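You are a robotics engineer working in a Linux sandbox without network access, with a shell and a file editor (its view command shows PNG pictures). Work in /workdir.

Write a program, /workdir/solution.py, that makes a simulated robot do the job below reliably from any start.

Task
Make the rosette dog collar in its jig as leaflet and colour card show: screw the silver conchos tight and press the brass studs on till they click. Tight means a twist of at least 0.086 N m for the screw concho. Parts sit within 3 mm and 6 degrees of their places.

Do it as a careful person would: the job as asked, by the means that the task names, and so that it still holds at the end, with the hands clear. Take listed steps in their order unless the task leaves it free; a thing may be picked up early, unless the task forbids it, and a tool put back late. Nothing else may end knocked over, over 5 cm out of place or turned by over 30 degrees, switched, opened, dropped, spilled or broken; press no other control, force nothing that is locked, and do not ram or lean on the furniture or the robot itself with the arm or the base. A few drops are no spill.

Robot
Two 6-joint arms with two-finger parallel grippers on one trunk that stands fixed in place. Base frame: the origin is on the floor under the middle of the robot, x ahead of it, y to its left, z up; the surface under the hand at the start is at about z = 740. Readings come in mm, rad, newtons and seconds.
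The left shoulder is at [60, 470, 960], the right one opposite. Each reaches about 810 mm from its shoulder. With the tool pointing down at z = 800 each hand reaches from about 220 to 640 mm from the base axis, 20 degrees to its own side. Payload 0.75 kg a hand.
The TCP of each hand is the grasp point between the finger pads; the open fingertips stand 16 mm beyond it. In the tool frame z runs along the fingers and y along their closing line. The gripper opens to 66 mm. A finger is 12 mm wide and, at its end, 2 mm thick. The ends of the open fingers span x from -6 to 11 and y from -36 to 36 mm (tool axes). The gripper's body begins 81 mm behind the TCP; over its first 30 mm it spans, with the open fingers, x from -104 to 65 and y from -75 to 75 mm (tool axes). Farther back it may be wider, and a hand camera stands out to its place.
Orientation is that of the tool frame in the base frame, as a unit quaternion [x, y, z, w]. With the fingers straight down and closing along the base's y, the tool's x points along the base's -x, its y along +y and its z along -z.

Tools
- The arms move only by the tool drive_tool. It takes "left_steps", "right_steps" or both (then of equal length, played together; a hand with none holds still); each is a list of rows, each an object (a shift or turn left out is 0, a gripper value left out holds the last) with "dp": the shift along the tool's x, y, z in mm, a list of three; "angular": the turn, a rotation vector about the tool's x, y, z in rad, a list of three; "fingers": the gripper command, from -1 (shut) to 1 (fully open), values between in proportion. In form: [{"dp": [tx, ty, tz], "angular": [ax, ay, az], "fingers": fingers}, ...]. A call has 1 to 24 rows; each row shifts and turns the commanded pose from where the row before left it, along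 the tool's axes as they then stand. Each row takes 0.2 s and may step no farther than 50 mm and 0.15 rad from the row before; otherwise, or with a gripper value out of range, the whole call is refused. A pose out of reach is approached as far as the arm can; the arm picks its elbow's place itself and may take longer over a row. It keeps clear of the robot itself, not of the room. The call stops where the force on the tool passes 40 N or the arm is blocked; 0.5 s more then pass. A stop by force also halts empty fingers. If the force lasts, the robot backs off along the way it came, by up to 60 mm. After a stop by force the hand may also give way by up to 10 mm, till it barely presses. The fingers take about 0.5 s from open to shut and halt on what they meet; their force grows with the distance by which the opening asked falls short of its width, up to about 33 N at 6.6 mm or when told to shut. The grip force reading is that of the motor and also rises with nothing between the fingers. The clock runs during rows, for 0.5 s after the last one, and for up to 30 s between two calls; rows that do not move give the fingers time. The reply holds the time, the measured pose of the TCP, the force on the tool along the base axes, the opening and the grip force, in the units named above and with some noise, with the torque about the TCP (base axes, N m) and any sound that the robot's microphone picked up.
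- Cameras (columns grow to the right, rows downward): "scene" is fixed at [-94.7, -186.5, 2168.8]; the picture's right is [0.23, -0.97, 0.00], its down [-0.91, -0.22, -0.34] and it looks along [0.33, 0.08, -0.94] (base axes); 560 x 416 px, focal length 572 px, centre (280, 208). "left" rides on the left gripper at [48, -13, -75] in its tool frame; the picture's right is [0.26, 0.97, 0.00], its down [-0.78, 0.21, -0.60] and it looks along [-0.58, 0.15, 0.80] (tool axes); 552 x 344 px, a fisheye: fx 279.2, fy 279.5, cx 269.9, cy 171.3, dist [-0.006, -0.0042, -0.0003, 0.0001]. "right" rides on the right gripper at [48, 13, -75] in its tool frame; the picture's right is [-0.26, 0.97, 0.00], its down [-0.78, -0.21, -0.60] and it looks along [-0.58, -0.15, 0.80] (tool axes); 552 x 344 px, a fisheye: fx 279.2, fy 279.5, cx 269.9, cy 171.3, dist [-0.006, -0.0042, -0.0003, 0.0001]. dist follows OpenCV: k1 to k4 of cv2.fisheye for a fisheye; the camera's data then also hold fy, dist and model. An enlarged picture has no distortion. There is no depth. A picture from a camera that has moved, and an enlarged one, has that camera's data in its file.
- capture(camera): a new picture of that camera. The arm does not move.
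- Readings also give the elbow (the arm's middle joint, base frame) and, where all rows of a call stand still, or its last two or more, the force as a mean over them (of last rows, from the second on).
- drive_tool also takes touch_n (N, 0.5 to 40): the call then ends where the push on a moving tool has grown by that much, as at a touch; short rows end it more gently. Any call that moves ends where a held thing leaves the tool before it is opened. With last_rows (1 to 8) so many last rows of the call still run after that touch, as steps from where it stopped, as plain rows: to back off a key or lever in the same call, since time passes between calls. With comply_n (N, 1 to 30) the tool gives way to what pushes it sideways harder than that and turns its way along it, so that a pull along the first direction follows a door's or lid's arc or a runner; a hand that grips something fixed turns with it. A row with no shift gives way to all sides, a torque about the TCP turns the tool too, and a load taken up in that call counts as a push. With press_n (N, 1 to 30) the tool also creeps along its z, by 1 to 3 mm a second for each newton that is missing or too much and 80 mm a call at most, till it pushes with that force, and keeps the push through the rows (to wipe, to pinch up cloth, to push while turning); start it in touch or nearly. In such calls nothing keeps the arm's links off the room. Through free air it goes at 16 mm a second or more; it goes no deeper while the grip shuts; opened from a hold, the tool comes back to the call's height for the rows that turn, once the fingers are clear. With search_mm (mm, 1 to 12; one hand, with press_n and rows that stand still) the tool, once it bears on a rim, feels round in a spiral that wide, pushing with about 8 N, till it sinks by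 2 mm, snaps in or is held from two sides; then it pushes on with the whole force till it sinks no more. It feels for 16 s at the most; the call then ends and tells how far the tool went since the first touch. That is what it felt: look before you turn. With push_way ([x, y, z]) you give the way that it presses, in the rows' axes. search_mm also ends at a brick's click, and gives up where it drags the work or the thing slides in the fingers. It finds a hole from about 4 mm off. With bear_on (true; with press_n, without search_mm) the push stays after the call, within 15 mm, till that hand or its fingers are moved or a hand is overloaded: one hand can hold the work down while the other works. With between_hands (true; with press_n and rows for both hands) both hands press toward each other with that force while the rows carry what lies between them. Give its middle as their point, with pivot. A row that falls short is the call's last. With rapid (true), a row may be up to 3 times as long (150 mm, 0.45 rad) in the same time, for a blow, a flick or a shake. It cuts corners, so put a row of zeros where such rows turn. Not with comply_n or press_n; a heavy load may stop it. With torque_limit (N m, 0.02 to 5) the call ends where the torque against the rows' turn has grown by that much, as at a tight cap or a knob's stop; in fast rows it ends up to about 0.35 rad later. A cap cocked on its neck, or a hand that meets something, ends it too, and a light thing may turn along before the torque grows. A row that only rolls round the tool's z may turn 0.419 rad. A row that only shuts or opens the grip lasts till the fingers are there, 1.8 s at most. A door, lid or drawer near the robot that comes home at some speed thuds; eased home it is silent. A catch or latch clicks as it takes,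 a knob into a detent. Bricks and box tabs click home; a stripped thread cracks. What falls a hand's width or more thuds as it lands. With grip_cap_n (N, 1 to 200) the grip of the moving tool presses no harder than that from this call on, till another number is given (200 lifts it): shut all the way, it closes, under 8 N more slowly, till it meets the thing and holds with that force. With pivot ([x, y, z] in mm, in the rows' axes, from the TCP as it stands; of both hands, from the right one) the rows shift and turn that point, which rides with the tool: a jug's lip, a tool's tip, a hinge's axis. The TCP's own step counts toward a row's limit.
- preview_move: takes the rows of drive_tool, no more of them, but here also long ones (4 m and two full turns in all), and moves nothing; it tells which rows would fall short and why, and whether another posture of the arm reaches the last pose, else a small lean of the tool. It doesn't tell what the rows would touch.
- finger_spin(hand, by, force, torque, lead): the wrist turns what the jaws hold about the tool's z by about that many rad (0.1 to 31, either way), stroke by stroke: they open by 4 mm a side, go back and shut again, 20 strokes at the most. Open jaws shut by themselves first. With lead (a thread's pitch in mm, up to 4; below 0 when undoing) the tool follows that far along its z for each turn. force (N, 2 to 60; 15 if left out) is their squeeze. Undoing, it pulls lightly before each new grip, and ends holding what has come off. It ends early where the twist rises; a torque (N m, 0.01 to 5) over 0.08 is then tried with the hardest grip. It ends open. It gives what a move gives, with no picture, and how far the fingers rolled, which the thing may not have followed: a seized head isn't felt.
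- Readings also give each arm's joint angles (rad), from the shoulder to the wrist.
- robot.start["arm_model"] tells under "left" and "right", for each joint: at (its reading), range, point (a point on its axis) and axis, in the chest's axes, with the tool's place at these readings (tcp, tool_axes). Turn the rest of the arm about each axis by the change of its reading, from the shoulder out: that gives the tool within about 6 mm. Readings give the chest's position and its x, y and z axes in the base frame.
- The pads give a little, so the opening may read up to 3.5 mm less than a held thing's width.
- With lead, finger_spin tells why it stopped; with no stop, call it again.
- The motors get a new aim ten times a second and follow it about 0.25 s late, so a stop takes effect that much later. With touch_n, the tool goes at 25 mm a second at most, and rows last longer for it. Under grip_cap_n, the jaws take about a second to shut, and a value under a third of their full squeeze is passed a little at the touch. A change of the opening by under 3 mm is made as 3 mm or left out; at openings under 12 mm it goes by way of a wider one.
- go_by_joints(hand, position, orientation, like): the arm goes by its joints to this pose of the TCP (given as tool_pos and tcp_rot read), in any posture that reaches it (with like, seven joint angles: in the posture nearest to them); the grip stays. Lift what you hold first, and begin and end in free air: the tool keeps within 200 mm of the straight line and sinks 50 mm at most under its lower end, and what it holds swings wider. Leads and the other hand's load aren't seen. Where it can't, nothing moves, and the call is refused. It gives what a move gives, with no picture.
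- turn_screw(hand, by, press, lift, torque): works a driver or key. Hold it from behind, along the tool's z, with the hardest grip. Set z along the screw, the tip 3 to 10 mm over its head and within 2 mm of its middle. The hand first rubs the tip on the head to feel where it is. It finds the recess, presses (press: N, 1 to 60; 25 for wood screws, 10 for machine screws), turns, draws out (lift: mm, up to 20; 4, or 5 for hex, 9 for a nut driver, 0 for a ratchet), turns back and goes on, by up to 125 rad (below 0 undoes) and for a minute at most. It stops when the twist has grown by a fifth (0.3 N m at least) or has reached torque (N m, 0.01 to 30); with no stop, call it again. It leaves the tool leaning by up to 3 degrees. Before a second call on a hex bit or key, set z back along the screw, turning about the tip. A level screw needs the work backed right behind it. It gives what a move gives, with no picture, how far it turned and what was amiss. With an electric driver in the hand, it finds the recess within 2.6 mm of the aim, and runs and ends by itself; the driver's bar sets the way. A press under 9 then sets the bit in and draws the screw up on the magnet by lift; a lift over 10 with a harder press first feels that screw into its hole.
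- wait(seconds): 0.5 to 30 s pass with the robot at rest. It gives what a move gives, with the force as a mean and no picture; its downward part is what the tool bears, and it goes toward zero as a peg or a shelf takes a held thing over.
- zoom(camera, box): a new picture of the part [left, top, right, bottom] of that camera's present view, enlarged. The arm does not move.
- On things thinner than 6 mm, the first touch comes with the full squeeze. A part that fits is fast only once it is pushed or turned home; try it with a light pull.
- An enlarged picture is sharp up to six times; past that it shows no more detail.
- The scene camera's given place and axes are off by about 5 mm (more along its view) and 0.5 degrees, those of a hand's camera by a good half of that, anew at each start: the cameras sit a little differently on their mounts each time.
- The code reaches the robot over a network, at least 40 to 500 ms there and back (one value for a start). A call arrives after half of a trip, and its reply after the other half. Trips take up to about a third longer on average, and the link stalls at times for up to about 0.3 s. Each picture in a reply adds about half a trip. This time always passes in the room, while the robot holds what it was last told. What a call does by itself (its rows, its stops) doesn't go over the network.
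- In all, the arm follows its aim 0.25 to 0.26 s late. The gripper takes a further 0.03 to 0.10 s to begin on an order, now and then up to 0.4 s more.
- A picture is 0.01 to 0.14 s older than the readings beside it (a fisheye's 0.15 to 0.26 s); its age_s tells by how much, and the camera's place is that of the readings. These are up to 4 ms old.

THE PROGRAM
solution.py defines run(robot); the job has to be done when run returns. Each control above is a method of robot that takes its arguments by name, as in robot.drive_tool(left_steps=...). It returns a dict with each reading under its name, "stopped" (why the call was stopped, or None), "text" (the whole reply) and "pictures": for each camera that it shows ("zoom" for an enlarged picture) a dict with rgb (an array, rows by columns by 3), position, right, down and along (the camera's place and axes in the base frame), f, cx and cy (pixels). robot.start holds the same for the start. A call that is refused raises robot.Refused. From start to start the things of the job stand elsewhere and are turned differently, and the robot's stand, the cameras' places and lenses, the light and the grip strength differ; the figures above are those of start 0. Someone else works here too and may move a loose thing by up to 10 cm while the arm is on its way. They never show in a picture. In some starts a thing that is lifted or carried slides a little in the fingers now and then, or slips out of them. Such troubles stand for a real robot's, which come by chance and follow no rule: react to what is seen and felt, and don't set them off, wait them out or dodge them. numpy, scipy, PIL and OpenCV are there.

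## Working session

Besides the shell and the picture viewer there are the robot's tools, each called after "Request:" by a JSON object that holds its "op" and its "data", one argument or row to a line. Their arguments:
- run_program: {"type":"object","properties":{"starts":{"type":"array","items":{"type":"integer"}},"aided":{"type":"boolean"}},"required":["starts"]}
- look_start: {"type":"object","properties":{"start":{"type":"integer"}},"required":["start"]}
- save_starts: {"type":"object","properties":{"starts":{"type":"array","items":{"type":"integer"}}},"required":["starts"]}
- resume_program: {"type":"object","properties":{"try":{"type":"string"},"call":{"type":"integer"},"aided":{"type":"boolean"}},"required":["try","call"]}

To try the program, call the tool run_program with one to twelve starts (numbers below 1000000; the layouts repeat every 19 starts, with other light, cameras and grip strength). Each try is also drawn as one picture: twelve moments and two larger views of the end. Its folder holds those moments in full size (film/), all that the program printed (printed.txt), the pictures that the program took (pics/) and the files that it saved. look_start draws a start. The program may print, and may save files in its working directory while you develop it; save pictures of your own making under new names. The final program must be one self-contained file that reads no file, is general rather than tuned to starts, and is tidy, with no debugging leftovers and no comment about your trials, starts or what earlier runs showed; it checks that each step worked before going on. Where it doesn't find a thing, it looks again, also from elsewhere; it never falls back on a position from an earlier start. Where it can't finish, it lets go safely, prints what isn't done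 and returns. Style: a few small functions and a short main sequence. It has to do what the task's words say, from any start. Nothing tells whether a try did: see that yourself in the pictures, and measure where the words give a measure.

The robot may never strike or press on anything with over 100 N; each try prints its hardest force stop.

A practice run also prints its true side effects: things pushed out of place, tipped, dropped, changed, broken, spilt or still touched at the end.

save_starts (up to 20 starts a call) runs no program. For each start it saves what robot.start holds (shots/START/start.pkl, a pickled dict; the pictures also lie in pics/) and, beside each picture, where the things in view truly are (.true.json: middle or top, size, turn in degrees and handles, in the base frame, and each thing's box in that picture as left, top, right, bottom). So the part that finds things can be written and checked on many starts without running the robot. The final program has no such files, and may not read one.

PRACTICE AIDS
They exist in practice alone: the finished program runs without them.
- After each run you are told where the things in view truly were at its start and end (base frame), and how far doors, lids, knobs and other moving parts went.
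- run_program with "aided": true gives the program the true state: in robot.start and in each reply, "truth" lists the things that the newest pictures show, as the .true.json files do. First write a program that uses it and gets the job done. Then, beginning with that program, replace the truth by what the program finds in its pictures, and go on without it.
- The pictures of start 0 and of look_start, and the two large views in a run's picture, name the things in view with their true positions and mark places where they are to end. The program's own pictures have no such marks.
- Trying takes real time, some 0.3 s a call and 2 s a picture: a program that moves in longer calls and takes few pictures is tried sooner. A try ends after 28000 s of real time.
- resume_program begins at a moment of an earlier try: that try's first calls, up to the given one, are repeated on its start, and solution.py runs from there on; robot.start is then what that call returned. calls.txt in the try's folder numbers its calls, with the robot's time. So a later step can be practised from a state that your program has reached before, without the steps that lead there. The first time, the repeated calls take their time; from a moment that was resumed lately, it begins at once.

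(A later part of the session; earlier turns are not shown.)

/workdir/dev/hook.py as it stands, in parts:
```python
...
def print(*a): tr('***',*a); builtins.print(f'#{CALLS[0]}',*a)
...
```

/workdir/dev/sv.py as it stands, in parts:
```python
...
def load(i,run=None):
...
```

Request:
{"op": "run_program", "data": {
  "starts": [55,56,57,58,59,61,63,65,66,67]
}}

```text
start 55: the program ran to its end; ended at 1037 s after 437 calls; force stops 0; side effects: none; picture: runs/049_start55/film.png
truly, at the start (base frame, mm): face strap middle [360.0, -70.0, 756.0], turned -88.0 degrees; large leather rosette middle [345.0, 243.0, 760.0], turned -95.0 degrees; large leather rosette middle [340.0, 185.0, 760.0], turned -95.0 degrees; large leather rosette middle [350.0, 301.0, 760.0], turned -95.0 degrees; small leather rosette middle [280.0, 190.0, 760.0], turned -95.0 degrees; small leather rosette middle [290.0, 306.0, 760.0], turned -95.0 degrees; small leather rosette middle [285.0, 248.0, 760.0], turned -95.0 degrees; screw concho middle [245.0, -384.0, 745.0], turned 23.0 degrees; screw concho middle [235.0, -323.0, 745.0], turned -82.0 degrees; screw concho middle [287.0, -97.0, 745.0], turned 25.0 degrees; brass stud middle [258.0, 5.0, 746.0], turned 83.0 degrees; brass stud middle [290.0, 93.0, 746.0], turned 145.0 degrees; brass stud middle [265.0, -30.0, 746.0], turned -51.0 degrees; brass stud middle [299.0, -305.0, 746.0], turned 140.0 degrees; brass stud middle [353.0, -487.0, 746.0], turned 101.0 degrees; brass stud middle [293.0, -197.0, 746.0], turned 53.0 degrees
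truly, at the end (base frame, mm): face strap middle [437.0, -80.0, 758.0], turned -90.0 degrees; large leather rosette middle [436.0, 5.0, 762.0], turned -149.0 degrees; large leather rosette middle [437.0, -80.0, 762.0], turned -179.0 degrees; large leather rosette middle [436.0, -165.0, 762.0], turned -178.0 degrees; small leather rosette middle [437.0, 5.0, 767.0], turned -59.0 degrees; small leather rosette middle [438.0, -79.0, 767.0], turned 152.0 degrees; small leather rosette middle [437.0, -165.0, 767.0], turned -119.0 degrees; screw concho middle [245.0, -384.0, 745.0], turned 23.0 degrees; screw concho middle [235.0, -323.0, 745.0], turned -82.0 degrees; screw concho middle [287.0, -97.0, 745.0], turned 25.0 degrees; brass stud middle [258.0, 5.0, 746.0], turned 83.0 degrees; brass stud middle [290.0, 93.0, 746.0], turned 145.0 degrees; brass stud middle [265.0, -30.0, 746.0], turned -51.0 degrees; brass stud middle [299.0, -305.0, 746.0], turned 140.0 degrees; brass stud middle [353.0, -487.0, 746.0], turned 101.0 degrees; brass stud middle [293.0, -197.0, 746.0], turned 53.0 degrees
truly, parts that move: light switch rocker turns from -7 (shut) to 7 (open) degrees: 7 at the start, 7 to 7 on the way, 7 at the end
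#381 concho on post 3: a pose was out of reach
#388 concho on post 3: what lies there is no concho part
#390 concho on post 3: what lies there is no concho part
#402 concho on post 3: a pose was out of reach
#417 concho on post 3: a pose was out of reach
#432 concho on post 3: a pose was out of reach
#437 Not done: concho on post 3, concho on post 5, concho on post 7, stud on post 1, stud on post 2, stud on post 4, stud on post 6, stud on post 8, stud on post 9
#437 t 1037 cpu 105

start 56: the program ran to its end; ended at 2575 s after 1239 calls; force stops 0; side effects: none; picture: runs/049_start56/film.png
truly, at the start (base frame, mm): face strap middle [404.0, 11.0, 756.0], turned -90.0 degrees; large leather rosette middle [364.0, 305.0, 760.0], turned -86.0 degrees; large leather rosette middle [369.0, 247.0, 760.0], turned -86.0 degrees; large leather rosette middle [360.0, 362.0, 760.0], turned -86.0 degrees; small leather rosette middle [309.0, 242.0, 760.0], turned -86.0 degrees; small leather rosette middle [300.0, 358.0, 760.0], turned -86.0 degrees; small leather rosette middle [305.0, 300.0, 760.0], turned -86.0 degrees; screw concho middle [381.0, -236.0, 745.0], turned -52.0 degrees; screw concho middle [336.0, -245.0, 745.0], turned -141.0 degrees; screw concho middle [493.0, -286.0, 745.0], turned -99.0 degrees; brass stud middle [288.0, 89.0, 746.0], turned -147.0 degrees; brass stud middle [346.0, -177.0, 746.0], turned -144.0 degrees; brass stud middle [360.0, 24.0, 746.0], turned -78.0 degrees; brass stud middle [306.0, -57.0, 746.0], turned -13.0 degrees; brass stud middle [320.0, 115.0, 746.0], turned -179.0 degrees; brass stud middle [296.0, -101.0, 746.0], turned 22.0 degrees
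truly, at the end (base frame, mm): face strap middle [486.0, 20.0, 758.0], turned -90.0 degrees; large leather rosette middle [486.0, 105.0, 762.0], turned -121.0 degrees; large leather rosette middle [487.0, 21.0, 762.0], turned -150.0 degrees; large leather rosette middle [486.0, -64.0, 762.0], turned 152.0 degrees; small leather rosette middle [486.0, 105.0, 767.0], turned -121.0 degrees; small leather rosette middle [487.0, 19.0, 767.0], turned 177.0 degrees; small leather rosette middle [486.0, -65.0, 767.0], turned 148.0 degrees; screw concho middle [487.0, 105.0, 774.0], turned 29.0 degrees; screw concho middle [487.0, 20.0, 774.0], turned -82.0 degrees; screw concho middle [487.0, -65.0, 774.0], turned -120.0 degrees; brass stud middle [487.0, 145.0, 766.0], turned -114.0 degrees; brass stud middle [487.0, -105.0, 766.0], turned 177.0 degrees; brass stud middle [487.0, 172.0, 766.0], turned -62.0 degrees; brass stud middle [487.0, -132.0, 766.0], turned -48.0 degrees; brass stud middle [487.0, 62.0, 766.0], turned -142.0 degrees; brass stud middle [487.0, -23.0, 766.0], turned -36.0 degrees
#490 concho on post 3: stopped in row 12 (left hand): the held thing left the tool; the commanded pose is now the measured one
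#1239 The collar is done.
#1239 t 2575 cpu 293

start 57: the program ran to its end; ended at 3204 s after 1319 calls; force stops 0; side effects: none; picture: runs/049_start57/film.png
truly, at the start (base frame, mm): face strap middle [429.0, -84.0, 756.0], turned -83.0 degrees; large leather rosette middle [447.0, 282.0, 760.0], turned -101.0 degrees; large leather rosette middle [436.0, 225.0, 760.0], turned -101.0 degrees; large leather rosette middle [458.0, 339.0, 760.0], turned -101.0 degrees; small leather rosette middle [377.0, 237.0, 760.0], turned -101.0 degrees; small leather rosette middle [399.0, 350.0, 760.0], turned -101.0 degrees; small leather rosette middle [388.0, 293.0, 760.0], turned -101.0 degrees; screw concho middle [481.0, -343.0, 745.0], turned 40.0 degrees; screw concho middle [416.0, -291.0, 745.0], turned 136.0 degrees; screw concho middle [365.0, -263.0, 745.0], turned -39.0 degrees; brass stud middle [386.0, 126.0, 746.0], turned -35.0 degrees; brass stud middle [319.0, 48.0, 746.0], turned 32.0 degrees; brass stud middle [347.0, -219.0, 746.0], turned -170.0 degrees; brass stud middle [494.0, -410.0, 746.0], turned -100.0 degrees; brass stud middle [372.0, -59.0, 746.0], turned -155.0 degrees; brass stud middle [355.0, -416.0, 746.0], turned 139.0 degrees
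truly, at the end (base frame, mm): face strap middle [538.0, -30.0, 758.0], turned -90.0 degrees; large leather rosette middle [538.0, 55.0, 762.0], turned -150.0 degrees; large leather rosette middle [537.0, -29.0, 762.0], turned -62.0 degrees; large leather rosette middle [537.0, -114.0, 762.0], turned -150.0 degrees; small leather rosette middle [538.0, 56.0, 767.0], turned 94.0 degrees; small leather rosette middle [537.0, -29.0, 767.0], turned 150.0 degrees; small leather rosette middle [537.0, -115.0, 767.0], turned -151.0 degrees; screw concho middle [537.0, 56.0, 774.0], turned -42.0 degrees; screw concho middle [538.0, -29.0, 774.0], turned -179.0 degrees; screw concho middle [538.0, -114.0, 774.0], turned -14.0 degrees; brass stud middle [537.0, 13.0, 766.0], turned 36.0 degrees; brass stud middle [537.0, 96.0, 766.0], turned 81.0 degrees; brass stud middle [538.0, -72.0, 766.0], turned 138.0 degrees; brass stud middle [538.0, -154.0, 766.0], turned -52.0 degrees; brass stud middle [538.0, -181.0, 766.0], turned 125.0 degrees; door lever middle [764.0, 612.0, 1021.0], turned to -0.0 degrees (shut 0.0, open 40.0)
truly, parts that move: door lever turns from 0 (shut) to 40 (open) degrees: -0 at the start, -0 to -0 on the way, -0 at the end
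#274 small yellow rosette: the part does not find its post
#380 small orange rosette: the orange part has moved
#385 small orange rosette: the orange part is not where it was
#1063 concho on post 7: stopped in row 13 (right hand): the held thing left the tool; the commanded pose is now the measured one
#1319 The collar is done.
#1319 t 3204 cpu 337

start 58: the program ran to its end; ended at 1056 s after 472 calls; force stops 0; side effects: none; picture: runs/049_start58/film.png
truly, at the start (base frame, mm): face strap middle [342.0, 31.0, 756.0], turned -88.0 degrees; large leather rosette middle [342.0, 311.0, 760.0], turned -103.0 degrees; large leather rosette middle [329.0, 255.0, 760.0], turned -103.0 degrees; large leather rosette middle [356.0, 368.0, 760.0], turned -103.0 degrees; small leather rosette middle [271.0, 269.0, 760.0], turned -103.0 degrees; small leather rosette middle [297.0, 382.0, 760.0], turned -103.0 degrees; small leather rosette middle [284.0, 325.0, 760.0], turned -103.0 degrees; screw concho middle [317.0, -243.0, 745.0], turned 10.0 degrees; screw concho middle [411.0, -391.0, 745.0], turned -170.0 degrees; screw concho middle [280.0, -202.0, 745.0], turned 30.0 degrees; brass stud middle [468.0, 367.0, 746.0], turned -83.0 degrees; brass stud middle [391.0, -47.0, 746.0], turned -108.0 degrees; brass stud middle [261.0, -14.0, 746.0], turned 43.0 degrees; brass stud middle [359.0, -166.0, 746.0], turned -148.0 degrees; brass stud middle [240.0, 151.0, 746.0], turned -132.0 degrees; brass stud middle [284.0, 151.0, 746.0], turned -114.0 degrees
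truly, at the end (base frame, mm): face strap middle [438.0, 14.0, 759.0], turned -90.0 degrees; large leather rosette middle [437.0, 98.0, 763.0], turned -149.0 degrees; large leather rosette middle [437.0, 14.0, 764.0], turned -147.0 degrees; large leather rosette middle [437.0, -71.0, 764.0], turned 148.0 degrees; small leather rosette middle [437.0, 98.0, 768.0], turned -149.0 degrees; small leather rosette middle [436.0, 14.0, 768.0], turned -174.0 degrees; small leather rosette middle [437.0, -71.0, 769.0], turned 154.0 degrees; screw concho middle [437.0, 99.0, 775.0], turned 69.0 degrees; screw concho middle [411.0, -391.0, 745.0], turned -170.0 degrees; screw concho middle [280.0, -202.0, 745.0], turned 30.0 degrees; brass stud middle [391.0, -47.0, 746.0], turned -108.0 degrees; brass stud middle [261.0, -14.0, 746.0], turned 43.0 degrees; brass stud middle [359.0, -166.0, 746.0], turned -148.0 degrees; brass stud middle [240.0, 151.0, 746.0], turned -132.0 degrees; brass stud middle [284.0, 151.0, 746.0], turned -114.0 degrees; door lever middle [664.0, 661.0, 1021.0], turned to -0.0 degrees (shut 0.0, open 40.0)
truly, parts that move: door lever turns from 0 (shut) to 40 (open) degrees: -0 at the start, -0 to -0 on the way, -0 at the end; light switch rocker turns from -7 (shut) to 7 (open) degrees: 7 at the start, 7 to 7 on the way, 7 at the end
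#451 concho on post 3: stopped in row 19 (left hand): the held thing left the tool; the commanded pose is now the measured one
#458 concho on post 3: the concho part does not show on post 3
#461 concho on post 3: the leather does not show at post 3
#464 concho on post 3: the leather does not show at post 3
#467 concho on post 3: the leather does not show at post 3
#470 concho on post 3: the leather does not show at post 3
#472 Not done: concho on post 3, concho on post 5, concho on post 7, stud on post 1, stud on post 2, stud on post 4, stud on post 6, stud on post 8, stud on post 9
#472 t 1056 cpu 131

start 59: the program ran to its end; ended at 3016 s after 1425 calls; force stops 0; side effects: none; picture: runs/049_start59/film.png
truly, at the start (base frame, mm): face strap middle [507.0, 35.0, 756.0], turned -87.0 degrees; large leather rosette middle [489.0, 305.0, 760.0], turned -92.0 degrees; large leather rosette middle [488.0, 247.0, 760.0], turned -92.0 degrees; large leather rosette middle [491.0, 363.0, 760.0], turned -92.0 degrees; small leather rosette middle [428.0, 249.0, 760.0], turned -92.0 degrees; small leather rosette middle [431.0, 365.0, 760.0], turned -92.0 degrees; small leather rosette middle [429.0, 307.0, 760.0], turned -92.0 degrees; screw concho middle [412.0, -36.0, 745.0], turned -126.0 degrees; screw concho middle [428.0, -282.0, 745.0], turned 111.0 degrees; screw concho middle [596.0, -427.0, 745.0], turned 110.0 degrees; brass stud middle [430.0, 45.0, 746.0], turned 66.0 degrees; brass stud middle [610.0, 303.0, 746.0], turned -113.0 degrees; brass stud middle [451.0, 177.0, 746.0], turned 142.0 degrees; brass stud middle [529.0, -201.0, 746.0], turned 125.0 degrees; brass stud middle [606.0, -277.0, 746.0], turned 8.0 degrees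; brass stud middle [494.0, -177.0, 746.0], turned 156.0 degrees
truly, at the end (base frame, mm): face strap middle [587.0, 21.0, 758.0], turned -90.0 degrees; large leather rosette middle [587.0, 105.0, 762.0], turned -149.0 degrees; large leather rosette middle [586.0, 21.0, 762.0], turned 177.0 degrees; large leather rosette middle [586.0, -64.0, 762.0], turned -151.0 degrees; small leather rosette middle [587.0, 105.0, 767.0], turned -62.0 degrees; small leather rosette middle [587.0, 21.0, 767.0], turned 177.0 degrees; small leather rosette middle [586.0, -64.0, 767.0], turned -117.0 degrees; screw concho middle [587.0, 105.0, 774.0], turned -162.0 degrees; screw concho middle [587.0, -65.0, 774.0], turned 163.0 degrees; screw concho middle [587.0, 20.0, 774.0], turned -171.0 degrees; brass stud middle [587.0, 172.0, 766.0], turned 91.0 degrees; brass stud middle [587.0, 145.0, 766.0], turned -120.0 degrees; brass stud middle [587.0, 63.0, 766.0], turned 91.0 degrees; brass stud middle [587.0, -22.0, 766.0], turned 99.0 degrees; brass stud middle [587.0, -132.0, 766.0], turned 38.0 degrees; brass stud middle [587.0, -105.0, 766.0], turned 125.0 degrees
#1425 The collar is done.
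#1425 t 3016 cpu 370

start 61: the program ran to its end; ended at 2771 s after 1164 calls; force stops 0; side effects: none; picture: runs/049_start61/film.png
truly, at the start (base frame, mm): face strap middle [352.0, 57.0, 756.0], turned -96.0 degrees; large leather rosette middle [340.0, 409.0, 760.0], turned -80.0 degrees; large leather rosette middle [351.0, 352.0, 760.0], turned -80.0 degrees; large leather rosette middle [330.0, 467.0, 760.0], turned -80.0 degrees; small leather rosette middle [292.0, 342.0, 760.0], turned -80.0 degrees; small leather rosette middle [271.0, 456.0, 760.0], turned -80.0 degrees; small leather rosette middle [281.0, 399.0, 760.0], turned -80.0 degrees; screw concho middle [258.0, 29.0, 745.0], turned -152.0 degrees; screw concho middle [300.0, -222.0, 745.0], turned 14.0 degrees; screw concho middle [362.0, -308.0, 745.0], turned -158.0 degrees; brass stud middle [228.0, 91.0, 746.0], turned -57.0 degrees; brass stud middle [288.0, 264.0, 746.0], turned 21.0 degrees; brass stud middle [267.0, -115.0, 746.0], turned -39.0 degrees; brass stud middle [232.0, 136.0, 746.0], turned -96.0 degrees; brass stud middle [362.0, -173.0, 746.0], turned 168.0 degrees; strap rest middle [352.0, 57.0, 747.0], turned -96.0 degrees
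truly, at the end (base frame, mm): face strap middle [437.0, 71.0, 758.0], turned -90.0 degrees; large leather rosette middle [437.0, 156.0, 762.0], turned -148.0 degrees; large leather rosette middle [437.0, 70.0, 762.0], turned -117.0 degrees; large leather rosette middle [437.0, -15.0, 762.0], turned 179.0 degrees; small leather rosette middle [437.0, 156.0, 767.0], turned -120.0 degrees; small leather rosette middle [437.0, 70.0, 767.0], turned -179.0 degrees; small leather rosette middle [437.0, -15.0, 767.0], turned -178.0 degrees; screw concho middle [437.0, 155.0, 774.0], turned -30.0 degrees; screw concho middle [437.0, -15.0, 774.0], turned 41.0 degrees; screw concho middle [437.0, 70.0, 774.0], turned -104.0 degrees; brass stud middle [437.0, 222.0, 766.0], turned -17.0 degrees; brass stud middle [437.0, -55.0, 766.0], turned -73.0 degrees; brass stud middle [437.0, 113.0, 766.0], turned -39.0 degrees; brass stud middle [437.0, -82.0, 766.0], turned 34.0 degrees; brass stud middle [437.0, 195.0, 766.0], turned -50.0 degrees; brass stud middle [437.0, 28.0, 766.0], turned -135.0 degrees
#76 face strap: stopped in row 1 (left hand): the held thing left the tool; the commanded pose is now the measured one
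#498 concho on post 3: stopped in row 15 (left hand): the held thing left the tool; the commanded pose is now the measured one
#908 concho on post 7: stopped in row 13 (right hand): the held thing left the tool; the commanded pose is now the measured one
#1164 The collar is done.
#1164 t 2771 cpu 282

start 63: the program ran to its end; ended at 2587 s after 1172 calls; force stops 0; side effects: none; picture: runs/049_start63/film.png
truly, at the start (base frame, mm): face strap middle [403.0, -75.0, 756.0], turned -90.0 degrees; large leather rosette middle [403.0, 222.0, 760.0], turned -94.0 degrees; large leather rosette middle [399.0, 164.0, 760.0], turned -94.0 degrees; large leather rosette middle [408.0, 280.0, 760.0], turned -94.0 degrees; small leather rosette middle [339.0, 169.0, 760.0], turned -94.0 degrees; small leather rosette middle [348.0, 284.0, 760.0], turned -94.0 degrees; small leather rosette middle [344.0, 227.0, 760.0], turned -94.0 degrees; screw concho middle [378.0, -343.0, 745.0], turned 56.0 degrees; screw concho middle [386.0, -474.0, 745.0], turned 95.0 degrees; screw concho middle [417.0, -389.0, 745.0], turned -11.0 degrees; brass stud middle [342.0, -97.0, 746.0], turned -42.0 degrees; brass stud middle [357.0, 4.0, 746.0], turned 22.0 degrees; brass stud middle [369.0, -300.0, 746.0], turned 167.0 degrees; brass stud middle [298.0, -263.0, 746.0], turned -12.0 degrees; brass stud middle [284.0, -181.0, 746.0], turned 34.0 degrees; brass stud middle [349.0, -206.0, 746.0], turned -74.0 degrees
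truly, at the end (base frame, mm): face strap middle [486.0, -80.0, 758.0], turned -90.0 degrees; large leather rosette middle [487.0, 5.0, 762.0], turned -147.0 degrees; large leather rosette middle [487.0, -79.0, 762.0], turned -178.0 degrees; large leather rosette middle [486.0, -164.0, 762.0], turned -90.0 degrees; small leather rosette middle [487.0, 5.0, 767.0], turned -150.0 degrees; small leather rosette middle [487.0, -80.0, 767.0], turned 119.0 degrees; small leather rosette middle [486.0, -164.0, 767.0], turned -120.0 degrees; screw concho middle [487.0, 5.0, 774.0], turned 110.0 degrees; screw concho middle [487.0, -80.0, 774.0], turned 143.0 degrees; screw concho middle [487.0, -165.0, 774.0], turned -21.0 degrees; brass stud middle [487.0, 45.0, 766.0], turned -28.0 degrees; brass stud middle [487.0, 72.0, 766.0], turned 46.0 degrees; brass stud middle [487.0, -205.0, 766.0], turned 149.0 degrees; brass stud middle [487.0, -232.0, 766.0], turned -40.0 degrees; brass stud middle [487.0, -122.0, 766.0], turned -3.0 degrees; brass stud middle [487.0, -37.0, 766.0], turned -103.0 degrees
#1134 stud on post 9: the part does not find its post
#1172 The collar is done.
#1172 t 2587 cpu 284

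start 65: the program ran to its end; ended at 3483 s after 1542 calls; force stops 0; side effects: none; picture: runs/049_start65/film.png
truly, at the start (base frame, mm): face strap middle [518.0, -7.0, 756.0], turned -89.0 degrees; large leather rosette middle [498.0, 324.0, 760.0], turned -86.0 degrees; large leather rosette middle [503.0, 266.0, 760.0], turned -86.0 degrees; large leather rosette middle [494.0, 382.0, 760.0], turned -86.0 degrees; small leather rosette middle [443.0, 262.0, 760.0], turned -86.0 degrees; small leather rosette middle [434.0, 377.0, 760.0], turned -86.0 degrees; small leather rosette middle [438.0, 319.0, 760.0], turned -86.0 degrees; screw concho middle [532.0, -299.0, 745.0], turned -35.0 degrees; screw concho middle [452.0, -113.0, 745.0], turned 28.0 degrees; screw concho middle [412.0, -196.0, 745.0], turned 39.0 degrees; brass stud middle [385.0, -58.0, 746.0], turned 134.0 degrees; brass stud middle [440.0, 92.0, 746.0], turned 132.0 degrees; brass stud middle [670.0, -139.0, 746.0], turned 78.0 degrees; brass stud middle [479.0, -274.0, 746.0], turned 138.0 degrees; brass stud middle [412.0, 137.0, 746.0], turned -52.0 degrees; brass stud middle [468.0, 55.0, 746.0], turned -8.0 degrees
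truly, at the end (base frame, mm): face strap middle [587.0, 21.0, 758.0], turned -90.0 degrees; large leather rosette middle [587.0, 105.0, 762.0], turned -153.0 degrees; large leather rosette middle [587.0, 20.0, 762.0], turned -61.0 degrees; large leather rosette middle [587.0, -64.0, 762.0], turned -148.0 degrees; small leather rosette middle [587.0, 105.0, 767.0], turned -63.0 degrees; small leather rosette middle [587.0, 20.0, 767.0], turned 173.0 degrees; small leather rosette middle [587.0, -65.0, 767.0], turned -147.0 degrees; screw concho middle [587.0, 105.0, 774.0], turned 8.0 degrees; screw concho middle [587.0, 20.0, 774.0], turned 7.0 degrees; screw concho middle [587.0, -65.0, 774.0], turned 104.0 degrees; brass stud middle [587.0, 145.0, 766.0], turned 159.0 degrees; brass stud middle [587.0, -22.0, 766.0], turned 117.0 degrees; brass stud middle [587.0, -132.0, 766.0], turned 99.0 degrees; brass stud middle [587.0, -105.0, 766.0], turned 100.0 degrees; brass stud middle [587.0, 172.0, 766.0], turned -67.0 degrees; brass stud middle [587.0, 63.0, 766.0], turned 22.0 degrees
#1542 The collar is done.
#1542 t 3483 cpu 390

start 66: the program ran to its end; ended at 3634 s after 1660 calls; force stops 0; side effects: none; picture: runs/049_start66/film.png
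truly, at the start (base frame, mm): face strap middle [501.0, 16.0, 756.0], turned -90.0 degrees; large leather rosette middle [492.0, 315.0, 760.0], turned -92.0 degrees; large leather rosette middle [490.0, 257.0, 760.0], turned -92.0 degrees; large leather rosette middle [494.0, 373.0, 760.0], turned -92.0 degrees; small leather rosette middle [430.0, 259.0, 760.0], turned -92.0 degrees; small leather rosette middle [435.0, 375.0, 760.0], turned -92.0 degrees; small leather rosette middle [432.0, 317.0, 760.0], turned -92.0 degrees; screw concho middle [441.0, -150.0, 745.0], turned -64.0 degrees; screw concho middle [596.0, -286.0, 745.0], turned 72.0 degrees; screw concho middle [461.0, -224.0, 745.0], turned -176.0 degrees; brass stud middle [440.0, -78.0, 746.0], turned 73.0 degrees; brass stud middle [390.0, -29.0, 746.0], turned 135.0 degrees; brass stud middle [389.0, -132.0, 746.0], turned -151.0 degrees; brass stud middle [450.0, 181.0, 746.0], turned 53.0 degrees; brass stud middle [546.0, 128.0, 746.0], turned -11.0 degrees; rosette board middle [462.0, 316.0, 752.0], turned -92.0 degrees
truly, at the end (base frame, mm): face strap middle [586.0, 20.0, 758.0], turned -90.0 degrees; large leather rosette middle [586.0, 105.0, 762.0], turned -151.0 degrees; large leather rosette middle [587.0, 20.0, 762.0], turned -179.0 degrees; large leather rosette middle [586.0, -64.0, 762.0], turned -147.0 degrees; small leather rosette middle [586.0, 105.0, 767.0], turned -61.0 degrees; small leather rosette middle [587.0, 20.0, 767.0], turned 149.0 degrees; small leather rosette middle [586.0, -64.0, 767.0], turned -152.0 degrees; screw concho middle [587.0, -65.0, 774.0], turned -60.0 degrees; screw concho middle [587.0, 20.0, 774.0], turned 100.0 degrees; screw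 concho middle [587.0, 105.0, 774.0], turned 139.0 degrees; brass stud middle [587.0, 63.0, 766.0], turned 90.0 degrees; brass stud middle [587.0, 145.0, 766.0], turned 162.0 degrees; brass stud middle [587.0, -22.0, 766.0], turned 145.0 degrees; brass stud middle [587.0, -132.0, 766.0], turned 21.0 degrees; brass stud middle [587.0, -105.0, 766.0], turned -146.0 degrees; brass stud middle [587.0, 172.0, 766.0], turned 3.0 degrees
#1534 stud on post 6: the stud on post 6 does not click
#1660 The collar is done.
#1660 t 3634 cpu 363

start 67: the program ran to its end; ended at 2949 s after 1335 calls; force stops 0; side effects: none; picture: runs/049_start67/film.png
truly, at the start (base frame, mm): face strap middle [507.0, -34.0, 756.0], turned -91.0 degrees; large leather rosette middle [489.0, 293.0, 760.0], turned -102.0 degrees; large leather rosette middle [477.0, 237.0, 760.0], turned -102.0 degrees; large leather rosette middle [502.0, 350.0, 760.0], turned -102.0 degrees; small leather rosette middle [418.0, 249.0, 760.0], turned -102.0 degrees; small leather rosette middle [443.0, 363.0, 760.0], turned -102.0 degrees; small leather rosette middle [431.0, 306.0, 760.0], turned -102.0 degrees; screw concho middle [418.0, -11.0, 745.0], turned -104.0 degrees; screw concho middle [501.0, -245.0, 745.0], turned -20.0 degrees; screw concho middle [547.0, -361.0, 745.0], turned -165.0 degrees; brass stud middle [444.0, 90.0, 746.0], turned 74.0 degrees; brass stud middle [458.0, 43.0, 746.0], turned -109.0 degrees; brass stud middle [388.0, 65.0, 746.0], turned -79.0 degrees; brass stud middle [407.0, -213.0, 746.0], turned -176.0 degrees; brass stud middle [464.0, -397.0, 746.0], turned -106.0 degrees; brass stud middle [452.0, -163.0, 746.0], turned 69.0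 degrees
truly, at the end (base frame, mm): face strap middle [586.0, -30.0, 758.0], turned -90.0 degrees; large leather rosette middle [586.0, 55.0, 762.0], turned 179.0 degrees; large leather rosette middle [586.0, -31.0, 762.0], turned -60.0 degrees; large leather rosette middle [586.0, -116.0, 762.0], turned -148.0 degrees; small leather rosette middle [586.0, 54.0, 767.0], turned -62.0 degrees; small leather rosette middle [586.0, -30.0, 767.0], turned 153.0 degrees; small leather rosette middle [586.0, -116.0, 767.0], turned -148.0 degrees; screw concho middle [587.0, 55.0, 774.0], turned -149.0 degrees; screw concho middle [587.0, -30.0, 774.0], turned 4.0 degrees; screw concho middle [587.0, -115.0, 774.0], turned -147.0 degrees; brass stud middle [587.0, 95.0, 766.0], turned 53.0 degrees; brass stud middle [587.0, 122.0, 766.0], turned -84.0 degrees; brass stud middle [587.0, 12.0, 766.0], turned -2.0 degrees; brass stud middle [587.0, -73.0, 766.0], turned 123.0 degrees; brass stud middle [587.0, -155.0, 766.0], turned -35.0 degrees; brass stud middle [587.0, -182.0, 766.0], turned 37.0 degrees
#919 concho on post 7: what lies there is no concho part
#931 concho on post 7: what lies there is no concho part
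#1335 The collar is done.
#1335 t 2949 cpu 362
```

```bash
cd /workdir; sed -n '/===== concho on post 3/,$p' runs/049_start55/trace.txt | cut -c1-260 | head -70
```

```text
#366 ===== concho on post 3 t 870 cpu 84
#370 sight concho fish [279.82 -97.69 739.87] d [-0.61 -0.19 -0.13] yaw 3.7 c 0.64
#373 sight teal zoom [430.45   1.44 755.39] d [-1.23 -5.26 -4.61] yaw 0.0 c 0.78
#374 level 2 right h -6 l 35 [-1.23 -5.26 -4.61]
#374 post [431.     1.6  768.79] d [0.55 0.16 0.  ] c 0.80
#377 sight concho fish [279.48 -97.55 739.87] d [-0.34  0.14 -0.13] yaw 3.7 c 0.62
#380 sight concho zoom [279.15 -97.92 734.66] d [-0.33 -0.37 -5.21] yaw 1.9 c 0.84
#381 !!  ["right hand out of reach, approached as far as the arm can: row 1 (row 1: the arm would meet the robot's body; short by 3.0 mm and 0.0 rad)"]
#381 settle right 1 calls [-0.72 -1.08  7.97] 0.3 deg q2 1.30
#381 *** concho on post 3: a pose was out of reach
#388 sight concho fish [ 239.   -384.82  739.87] d [-0.18  0.18 -0.13] yaw 0.0 c 0.42
#388 *** concho on post 3: what lies there is no concho part
#390 sight concho fish [ 228.19 -323.06  739.87] d [ 0.26  0.69 -0.13] yaw 7.5 c 0.45
#390 *** concho on post 3: what lies there is no concho part
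#392 sight concho fish [279.71 -97.74 739.86] d [-0.68  0.18 -0.14] yaw 3.7 c 0.63
#395 sight teal zoom [430.74   1.56 755.22] d [-0.94 -5.14 -4.78] yaw 0.0 c 0.75
#396 level 2 right h -6 l 35 [-0.94 -5.14 -4.78]
#396 post [431.27   1.73 768.62] d [0.53 0.17 0.  ] c 0.80
#398 sight concho fish [279.33 -97.93 739.85] d [-0.38 -0.19 -0.15] yaw 3.7 c 0.64
#401 sight concho zoom [279.03 -97.87 734.7 ] d [-0.31  0.06 -5.15] yaw 1.9 c 0.85
#402 !!  ["right hand out of reach, approached as far as the arm can: row 1 (row 1: the arm would meet the robot's body; short by 4.0 mm and 0.0 rad)"]
#402 settle right 1 calls [-0.04  0.68 10.76] 0.4 deg q2 1.29
#402 *** concho on post 3: a pose was out of reach
#407 sight concho fish [279.59 -97.46 739.9 ] d [-0.69  0.41 -0.1 ] yaw 3.7 c 0.63
#410 sight teal zoom [430.63   1.33 755.24] d [-1.05 -5.36 -4.76] yaw 0.0 c 0.74
#411 level 2 right h -6 l 35 [-1.05 -5.36 -4.76]
#411 post [431.16   1.51 768.64] d [0.52 0.18 0.  ] c 0.80
#413 sight concho fish [279.42 -97.95 739.88] d [-0.17  0.76 -0.12] yaw 3.7 c 0.62
#416 sight concho zoom [279.05 -98.06 734.41] d [-0.37 -0.11 -5.46] yaw 1.9 c 0.86
#417 !!  ["right hand out of reach, approached as far as the arm can: row 1 (row 1: the arm would meet the robot's body; short by 7.0 mm and 0.0 rad)"]
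#417 settle right 1 calls [-1.1  -0.8  12.74] 0.2 deg q2 1.30
#417 *** concho on post 3: a pose was out of reach
#422 sight concho fish [279.8  -97.95 739.86] d [-0.5   0.11 -0.14] yaw 3.7 c 0.62
#425 sight teal zoom [430.69   1.48 755.6 ] d [-0.99 -5.22 -4.4 ] yaw 0.0 c 0.74
#426 level 2 right h -6 l 35 [-0.99 -5.22 -4.4 ]
#426 post [431.22   1.64 769.  ] d [0.54 0.17 0.  ] c 0.81
#428 sight concho fish [279.45 -97.85 739.89] d [-0.34  0.1  -0.11] yaw 3.7 c 0.63
#431 sight concho zoom [279.16 -97.9  734.68] d [-0.29 -0.04 -5.21] yaw 1.9 c 0.85
#432 !!  ["right hand out of reach, approached as far as the arm can: row 1 (row 1: the arm would meet the robot's body; short by 5.0 mm and 0.0 rad)"]
#432 settle right 1 calls [-0.31  0.62 10.75] 0.5 deg q2 1.29
#432 *** concho on post 3: a pose was out of reach
#435 ===== clearing the hands t 1025 cpu 105
#437 *** Not done: concho on post 3, concho on post 5, concho on post 7, stud on post 1, stud on post 2, stud on post 4, stud on post 6, stud on post 8, stud on post 9
#437 *** t 1037 cpu 105
```

```bash
cd /workdir; sed -n '/===== concho on post 3/,$p' runs/049_start58/trace.txt | cut -c1-220 | head -120; cat dev/cs.py
```

```text
#306 ===== concho on post 3 t 589 cpu 76
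#313 sight concho fish [ 310.16 -242.07  740.05] d [-1.25  0.43  0.05] yaw 11.2 c 0.72
#317 sight teal zoom [431.92 105.77 758.51] d [ 1.76  0.61 -1.49] yaw 0.0 c 0.89
#318 level 2 right h 24 l 42 [ 1.76  0.61 -1.49]
#318 post [431.84 105.26 771.91] d [-0.09 -0.51  0.  ] c 0.71
#322 sight concho fish [ 310.54 -242.2   740.08] d [-0.88 -0.14  0.08] yaw 11.2 c 0.73
#325 sight concho zoom [ 310.01 -242.11  739.59] d [-0.53  0.09 -0.49] yaw 11.2 c 0.91
#326 settle right 1 calls [-0.01  0.31 -0.11] 0.2 deg q2 1.90
#327 lower by 2.9 in 1 [ 0.53  0.63 -0.52]
#334 sight concho zoom [433.34 106.5  782.19] d [0.6  0.32 0.23] yaw 5.6 c 0.68
#339 settle right 5 calls [ 0.87  0.91 -0.54] 0.1 deg q2 0.86
#344 lower by 7.0 in 5 [-0.15  0.53  2.14]
#346 sight concho zoom [431.56 105.21 772.21] d [0.07 0.14 0.05] yaw 7.5 c 0.65
#346 caught True
#356 sight teal zoom [429.6  101.28 759.77] d [-0.57 -3.88 -0.23] yaw 0.0 c 0.64
#357 level 2 left h -18 l 35 [-0.57 -3.88 -0.23]
#357 sight concho zoom [429.83 101.87 774.21] d [0.23 0.59 3.54] yaw 0.0 c 0.94
#357 sight concho zoom [429.83 101.87 774.21] d [-0. -0.  0.] yaw 0.0 c 0.94
#360 sight teal zoom [431.7   99.33 760.39] d [ 1.53 -5.82  0.39] yaw 0.0 c 0.63
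#361 level 2 left h 60 l 35 [ 1.53 -5.82  0.39]
#361 sight concho zoom [431.77 100.02 774.8 ] d [0.08 0.69 3.51] yaw 0.0 c 0.96
#361 sight concho zoom [431.77 100.02 774.8 ] d [ 0. -0. -0.] yaw 0.0 c 0.95
#363 settle left 1 calls [-0.42  0.27 -1.73] 0.3 deg q2 0.90
#366 sight concho zoom [431.54 101.11 774.37] d [-0.24  1.08 -0.43] yaw 11.2 c 0.92
#366 sight concho zoom [431.54 101.11 774.37] d [ 0.  0. -0.] yaw 11.2 c 0.92
#366 petals 204 [ 0.08 -0.58  0.21] yaw 0.8 c 0.49
#366 petals 204 [ 0.66 -0.11  1.33] yaw 0.6 c 0.65
#369 sight concho zoom [431.4  100.81 773.99] d [-0.14 -0.3  -0.38] yaw 1.9 c 0.95
#369 sight concho zoom [431.4  100.81 773.99] d [-0. -0.  0.] yaw 1.9 c 0.95
#369 petals 204 [ 0.08 -0.47  0.08] yaw 0.5 c 0.49
#369 petals 204 [ 0.56 -0.09  1.07] yaw 0.5 c 0.65
#372 sight concho zoom [431.54 100.64 773.61] d [ 0.14 -0.16 -0.38] yaw 13.1 c 0.94
#372 sight concho zoom [431.54 100.64 773.61] d [-0. -0.  0.] yaw 13.1 c 0.94
#372 petals 204 [-0.05 -0.37 -0.2 ] yaw 0.5 c 0.49
#372 petals 204 [ 0.44 -0.01  0.77] yaw 0.4 c 0.66
#375 sight concho zoom [431.37 100.96 773.8 ] d [-0.17  0.31  0.19] yaw 3.7 c 0.96
#375 sight concho zoom [431.37 100.96 773.8 ] d [ 0.  0. -0.] yaw 3.7 c 0.96
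#375 petals 204 [-0.08 -0.36  0.11] yaw 0.4 c 0.48
#375 petals 204 [0.41 0.   1.18] yaw 0.4 c 0.66
#378 sight concho zoom [432.46 100.62 773.85] d [ 1.08 -0.34  0.05] yaw 15.0 c 0.94
#378 sight concho zoom [432.46 100.62 773.85] d [-0. -0.  0.] yaw 15.0 c 0.94
#378 petals 204 [-0.09 -0.35  0.28] yaw 0.2 c 0.48
#378 petals 204 [0.43 0.04 1.28] yaw 0.4 c 0.66
#381 sight concho zoom [432.13 100.33 773.47] d [-0.33 -0.29 -0.38] yaw 5.6 c 0.91
#381 sight concho zoom [432.12 100.32 773.53] d [-0.01 -0.    0.06] yaw 5.6 c 0.91
#381 petals 204 [-0.11 -0.34  0.24] yaw 0.5 c 0.47
#381 petals 204 [0.45 0.02 1.25] yaw 0.4 c 0.66
#384 sight concho zoom [432.34 100.57 773.53] d [ 0.22  0.24 -0.  ] yaw 16.9 c 0.95
#384 sight concho zoom [432.34 100.57 773.53] d [-0. -0.  0.] yaw 16.9 c 0.95
#384 petals 204 [ 0.03 -0.52  0.23] yaw 0.5 c 0.48
#384 petals 204 [ 0.6  -0.15  1.18] yaw 0.2 c 0.66
#387 sight concho zoom [431.85 100.32 773.28] d [-0.49 -0.24 -0.25] yaw 5.6 c 0.92
#387 sight concho zoom [431.85 100.32 773.28] d [-0. -0.  0.] yaw 5.6 c 0.93
#387 petals 204 [ 0.28 -0.69  0.2 ] yaw 0.4 c 0.49
#387 petals 204 [ 0.47 -0.14  1.14] yaw 0.3 c 0.66
#390 sight concho zoom [431.95  99.76 773.35] d [ 0.1  -0.56  0.06] yaw 18.8 c 0.96
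#390 sight concho zoom [431.95  99.76 773.35] d [-0. -0.  0.] yaw 18.8 c 0.96
#390 petals 204 [ 0.07 -0.36  0.35] yaw 1.0 c 0.48
#390 petals 204 [ 0.63 -0.16  1.39] yaw 0.5 c 0.65
#393 sight concho zoom [432.31  99.97 773.1 ] d [ 0.36  0.21 -0.24] yaw 7.5 c 0.93
#393 sight concho zoom [432.31  99.97 773.1 ] d [ 0.  0. -0.] yaw 7.5 c 0.93
#393 petals 204 [ 0.15 -0.39  0.33] yaw 0.8 c 0.49
#393 petals 204 [ 0.53 -0.12  1.24] yaw 0.6 c 0.65
#396 sight concho zoom [431.39 100.79 772.9 ] d [-0.91  0.83 -0.2 ] yaw 20.6 c 0.95
#396 sight concho zoom [431.39 100.79 772.9 ] d [-0. -0.  0.] yaw 20.6 c 0.94
#396 petals 204 [ 0.25 -0.41  0.19] yaw 0.8 c 0.48
#396 petals 204 [ 0.57 -0.16  1.15] yaw 0.7 c 0.65
#399 sight concho zoom [431.87 100.07 772.47] d [ 0.48 -0.72 -0.43] yaw 9.4 c 0.92
#399 sight concho zoom [431.87 100.07 772.47] d [ 0.  0. -0.] yaw 9.4 c 0.92
#399 petals 204 [ 0.26 -0.47 -0.17] yaw 1.0 c 0.47
#399 petals 204 [ 0.52 -0.18  0.98] yaw 0.6 c 0.65
#402 sight concho zoom [431.77 100.74 772.54] d [-0.1   0.66  0.06] yaw 20.6 c 0.91
#402 sight concho zoom [431.77 100.74 772.54] d [ 0. -0.  0.] yaw 20.6 c 0.91
#402 petals 204 [-0.3   0.39  0.48] yaw 1.1 c 0.48
#402 petals 204 [-0.74 -0.09  1.31] yaw 1.6 c 0.64
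#405 sight concho zoom [432.31  99.95 772.29] d [ 0.53 -0.78 -0.25] yaw 11.2 c 0.96
#405 sight concho zoom [432.31  99.95 772.29] d [-0. -0.  0.] yaw 11.2 c 0.95
#405 petals 204 [0.07 0.14 0.29] yaw 0.9 c 0.47
#405 petals 204 [ 0.06 -0.48  1.16] yaw 1.1 c 0.65
#408 sight concho zoom [432.34  99.71 772.1 ] d [ 0.04 -0.24 -0.19] yaw 0.0 c 0.90
#408 sight concho zoom [432.35  99.72 772.03] d [ 0.01  0.   -0.06] yaw 1.9 c 0.90
#408 petals 204 [ 0.2  -0.08  0.31] yaw 1.1 c 0.46
#408 petals 204 [-0.77  0.01  1.25] yaw 1.5 c 0.64
#411 sight concho zoom [431.64 100.54 772.14] d [-0.72  0.82  0.1 ] yaw 13.1 c 0.95
#411 sight concho zoom [431.65 100.54 772.07] d [ 0.01  0.   -0.06] yaw 13.1 c 0.92
#411 petals 204 [ 0.49 -0.24  0.37] yaw 0.9 c 0.47
#411 petals 204 [-0.47 -0.12  1.23] yaw 1.0 c 0.63
#414 sight concho zoom [432.45  99.75 771.87] d [ 0.81 -0.8  -0.2 ] yaw 1.9 c 0.91
#414 sight concho zoom [432.45  99.75 771.87] d [-0. -0.  0.] yaw 1.9 c 0.90
#414 petals 204 [ 0.42 -0.2   0.16] yaw 0.7 c 0.49
#414 petals 204 [-0.46 -0.09  1.05] yaw 0.8 c 0.65
#417 sight concho zoom [431.34 100.72 771.74] d [-1.12  0.97 -0.14] yaw 15.0 c 0.95
#417 sight concho zoom [431.34 100.72 771.74] d [ 0.  0. -0.] yaw 15.0 c 0.92
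#417 petals 204 [ 0.4  -0.18  0.32] yaw 0.9 c 0.47
#417 petals 204 [-0.53 -0.08  1.21] yaw 0.8 c 0.65
#420 sight concho zoom [432.25 100.14 771.42] d [ 0.92 -0.58 -0.32] yaw 3.7 c 0.94
#420 sight concho zoom [432.25 100.14 771.42] d [ 0.    0.01 -0.  ] yaw 3.7 c 0.94
#420 petals 204 [ 0.53 -0.25  0.07] yaw 1.1 c 0.47
#420 petals 204 [-0.33 -0.18  1.04] yaw 0.8 c 0.65
#423 sight concho zoom [432.38  99.85 771.73] d [ 0.13 -0.29  0.32] yaw 16.9 c 0.94
#423 sight concho zoom [432.38  99.85 771.73] d [-0. -0.  0.] yaw 16.9 c 0.94
#423 petals 204 [ 0.51 -0.26  0.6 ] yaw 0.9 c 0.47
#423 petals 204 [-0.36 -0.16  1.4 ] yaw 0.9 c 0.65
#426 sight concho zoom [431.82 100.45 771.24] d [-0.56  0.6  -0.49] yaw 5.6 c 0.94
#426 sight concho zoom [431.82 100.45 771.24] d [ 0.  0. -0.] yaw 5.6 c 0.93
#426 petals 204 [ 0.82 -0.43  0.27] yaw 0.9 c 0.48
#426 petals 204 [-0.02 -0.34  1.15] yaw 0.7 c 0.66
#429 sight concho zoom [431.77  99.8  771.31] d [-0.05 -0.65  0.06] yaw 18.8 c 0.94
#429 sight concho zoom [431.78  99.79 771.31] d [ 0.01 -0.01  0.  ] yaw 18.8 c 0.93
#429 petals 204 [ 0.79 -0.42  0.26] yaw 0.9 c 0.49
#429 petals 204 [ 0.03 -0.34  1.15] yaw 0.8 c 0.65
#432 sight concho zoom [431.42 100.03 770.88] d [-0.36  0.24 -0.43] yaw 7.5 c 0.96
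#432 sight concho zoom [431.42 100.03 770.88] d [-0. -0.  0.] yaw 7.5 c 0.95
#432 petals 204 [ 0.77 -0.44  0.24] yaw 0.7 c 0.47
#432 petals 204 [-0.01 -0.35  1.04] yaw 0.8 c 0.66
#435 sight concho zoom [431.63 100.17 770.68] d [ 0.22  0.14 -0.2 ] yaw 18.8 c 0.93
#435 sight concho zoom [431.63 100.17 770.68] d [-0. -0.  0.] yaw 18.8 c 0.93
#435 petals 204 [ 0.47 -0.49  0.15] yaw 0.6 c 0.47
#435 petals 204 [-0.31 -0.41  1.08] yaw 0.8 c 0.65
#438 sight concho zoom [431.43 100.34 770.68] d [-0.2   0.17  0.  ] yaw 9.4 c 0.96
# concho history per stroke: python3 dev/cs.py run [tag]
import pickle,sys,numpy as np
np.set_printoptions(linewidth=220,suppress=True,precision=1)
L=pickle.load(open(f'/workdir/runs/{sys.argv[1]}/log.pkl','rb')); tag=sys.argv[2]; on=False; line=''; last=None
for l in L:
    if l[0]=='pic': on=l[2]['tag']==tag
    if l[0]=='play' and l[2]['tag']==tag: line+=' '+('C' if l[2]['width']<21 else 'o')+'%.1f,%.1f,%.1f'%tuple(l[2]['tip']%100)+('(w%.1f)'%l[2]['width'] if l[2]['width']<21 else '')
    if l[0]=='round' and on and len(l[3][0])==128 and l[1]!=last:
        print(l[1],line[-75:],'=> %.1f,%.1f,%.1f'%tuple(l[5][1]%100),'y%.0f'%np.degrees(l[4])); line=''; last=l[1]
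```

```bash
cd /workdir; python3 dev/cs.py 049_start58 'concho on post 3' | tail -14; sed -n '/^#444/,$p' runs/049_start58/trace.txt | cut -c1-220 | head -30; python3 - <<'E'
import pickle,numpy as np
np.set_printoptions(linewidth=220,suppress=True,precision=2)
L=pickle.load(open('/workdir/runs/049_start58/log.pkl','rb'))
for l in L:
    if l[0]=='play' and 436<l[2]['call']<460: d=l[2]; print(d['call'],d['tip'],d['force'],d['torque'],d['width'],d['squeeze'],d['q'])
E
ls runs/049_start58/pics | tail -20
```

```text
411  C29.5,2.8,73.6(w17.8) o31.7,99.6,74.4 => 31.6,0.5,72.1 y13
414  C29.8,2.5,73.6(w17.8) o32.0,0.0,75.9 => 32.5,99.7,71.9 y2
417  C29.4,3.3,75.0(w17.8) o31.5,0.4,74.7 => 31.3,0.7,71.7 y15
420  C30.4,2.5,73.8(w17.8) o31.5,99.6,74.5 => 32.3,0.1,71.4 y4
423  C29.9,2.5,73.5(w17.8) o31.7,0.4,75.7 => 32.4,99.9,71.7 y17
426  C30.2,2.8,74.7(w17.8) o31.8,0.0,74.1 => 31.8,0.5,71.2 y6
429  C29.6,2.5,73.2(w17.8) o31.7,0.0,75.7 => 31.8,99.8,71.3 y19
432  C29.6,2.6,74.7(w17.6) o32.1,99.7,73.0 => 31.4,0.0,70.9 y7
435  C29.5,2.6,72.3(w17.8) o31.8,99.7,73.9 => 31.6,0.2,70.7 y19
438  C29.3,2.9,72.8(w17.8) o32.2,0.8,74.3 => 31.4,0.3,70.7 y9
441  C30.6,2.1,73.3(w17.8) o31.4,99.9,74.5 => 32.0,99.8,70.6 y21
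444  C30.2,2.4,73.6(w17.8) o32.1,0.4,73.4 => 32.3,99.6,70.2 y11
447  C30.4,2.6,72.3(w17.8) o31.5,0.5,73.1 => 32.3,0.3,70.3 y6
450  C29.2,3.4,71.8(w17.8) o31.2,99.4,73.7 => 32.0,0.8,70.1 y21
#444 sight concho zoom [432.26  99.62 770.22] d [ 0.3  -0.17 -0.38] yaw 11.2 c 0.94
#444 sight concho zoom [432.26  99.62 770.22] d [-0. -0.  0.] yaw 11.2 c 0.94
#444 petals 204 [ 0.38 -0.39 -0.03] yaw 0.7 c 0.46
#444 petals 204 [-0.28 -0.32  0.87] yaw 0.6 c 0.65
#447 sight concho zoom [432.34 100.26 770.33] d [0.08 0.64 0.11] yaw 5.6 c 0.94
#447 sight concho zoom [432.34 100.26 770.33] d [ 0.  0. -0.] yaw 5.6 c 0.94
#447 petals 204 [ 0.46 -0.42  0.26] yaw 0.3 c 0.45
#447 petals 204 [-0.31 -0.33  1.12] yaw 0.4 c 0.66
#450 sight concho zoom [431.98 100.84 770.08] d [-0.36  0.58 -0.25] yaw 20.6 c 0.93
#450 sight concho zoom [431.98 100.84 770.08] d [ 0.  0. -0.] yaw 20.6 c 0.92
#450 petals 204 [ 0.38 -0.36  0.02] yaw 0.4 c 0.48
#450 petals 204 [-0.32 -0.33  0.93] yaw 0.4 c 0.65
#451 !! stopped in row 19 (left hand): the held thing left the tool; the commanded pose is now the measured one []
#451 *** concho on post 3: stopped in row 19 (left hand): the held thing left the tool; the commanded pose is now the measured one
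#457 sight teal zoom [431.63 103.48 756.74] d [ 1.46 -1.68 -3.26] yaw 5.0 c 0.20
#458 level 2 left h -18 l 35 [ 1.46 -1.68 -3.26]
#458 sight concho zoom [430.16  96.18 771.03] d [-1.47 -7.3   3.39] yaw 1.9 c 0.77
#458 sight concho zoom [430.16  96.18 771.03] d [ 0. -0. -0.] yaw 1.9 c 0.93
#458 post [427.36 103.25 773.4 ] d [-4.27 -0.23  0.  ] c 0.30
#458 *** concho on post 3: the concho part does not show on post 3
#461 sight teal zoom [431.74 103.75 757.02] d [ 1.57 -1.41 -2.98] yaw 5.0 c 0.20
#461 *** concho on post 3: the leather does not show at post 3
#464 sight teal zoom [435.2  101.58 754.48] d [ 5.03 -3.57 -5.52] yaw 5.0 c 0.18
#464 *** concho on post 3: the leather does not show at post 3
#467 sight teal zoom [428.11 103.63 757.98] d [-2.06 -1.53 -2.02] yaw 0.0 c 0.18
#467 *** concho on post 3: the leather does not show at post 3
#470 sight teal zoom [431.55 103.12 756.42] d [ 1.39 -2.03 -3.58] yaw 5.0 c 0.20
#470 *** concho on post 3: the leather does not show at post 3
#470 ===== clearing the hands t 1046 cpu 131
#472 *** Not done: concho on post 3, concho on post 5, concho on post 7, stud on post 1, stud on post 2, stud on post 4, stud on post 6, stud on post 8, stud on post 9
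437 [432.24 100.84 774.34] [-10.8, 17.9, 3.5] [-0.2, -0.13, -0.21] 29.8 0.1 [-1.01  1.05  0.89  0.62  1.5   1.  ]
439 [430.58 102.09 773.34] [6.5, -11.0, -6.8] [0.32, -0.06, 0.27] 17.8 33.5 [-0.94  0.61  1.8   1.12  0.38  1.65]
440 [431.43  99.95 774.51] [-12.1, 18.1, 3.3] [-0.26, -0.12, -0.24] 29.8 0.1 [-1.01  1.06  0.89  0.62  1.51  1.01]
442 [430.22 102.36 773.65] [5.6, -10.1, -8.1] [0.28, -0.06, 0.21] 17.8 32.9 [-0.94  0.61  1.8   1.12  0.38  1.65]
443 [432.07 100.36 773.43] [-10.0, 17.4, 2.9] [-0.26, -0.18, -0.17] 29.8 0.1 [-1.01  1.06  0.88  0.62  1.51  1.01]
445 [430.36 102.63 772.34] [6.2, -8.9, -7.0] [0.26, -0.01, 0.37] 17.8 32.9 [-0.94  0.61  1.8   1.13  0.38  1.62]
446 [431.51 100.5  773.14] [-10.7, 18.0, 4.1] [-0.21, -0.11, -0.25] 29.8 0.1 [-1.01  1.06  0.89  0.62  1.5   1.  ]
448 [429.18 103.4  771.78] [5.8, -9.8, -8.2] [0.18, 0.0, 0.45] 17.8 33.0 [-0.94  0.61  1.81  1.13  0.38  1.62]
449 [431.23  99.36 773.72] [-10.6, 18.3, 3.7] [-0.22, -0.12, -0.22] 29.8 0.1 [-1.01  1.06  0.89  0.62  1.51  1.  ]
451 [431.48 100.62 782.44] [-3.3, 2.2, 2.5] [-0.15, -0.03, -0.15] 0.0 25.9 [-0.94  0.59  1.81  1.12  0.38  1.64]
452 [432.78  98.6  784.09] [2.9, -3.9, -2.5] [0.23, -0.13, 0.17] 0.0 25.6 [-0.94  0.59  1.81  1.16  0.38  1.59]
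453 [432.1  98.8 783.9] [2.0, -2.2, -3.3] [0.12, -0.03, 0.04] 24.0 0.1 [-0.94  0.59  1.81  1.15  0.38  1.61]
454 [433.09  95.03 803.64] [6.7, -8.4, -6.4] [-0.2, 0.03, -0.26] 24.0 0.0 [-0.94  0.55  1.81  1.12  0.39  1.63]
455 [438.3   90.53 799.64] [-6.8, 9.2, 3.0] [-0.22, 0.03, -0.19] 52.0 0.1 [-0.94  0.58  1.75  0.98  0.42  1.79]
456 [439.22  91.09 793.15] [-6.0, 9.3, 3.7] [-0.27, 0.09, -0.14] 52.0 0.0 [-0.94  0.6   1.74  0.98  0.42  1.8 ]
459 [438.75  89.53 797.71] [2.1, -3.5, -6.2] [-0.25, -0.04, -0.23] 52.0 0.1 [-0.94  0.59  1.74  0.95  0.43  1.83]
492_zoom.json
492_zoom.png
495_zoom.json
495_zoom.png
498_zoom.json
498_zoom.png
501_zoom.json
501_zoom.png
509_zoom.json
509_zoom.png
510_left.json
510_left.png
513_zoom.json
513_zoom.png
516_zoom.json
516_zoom.png
519_zoom.json
519_zoom.png
522_zoom.json
522_zoom.png
```

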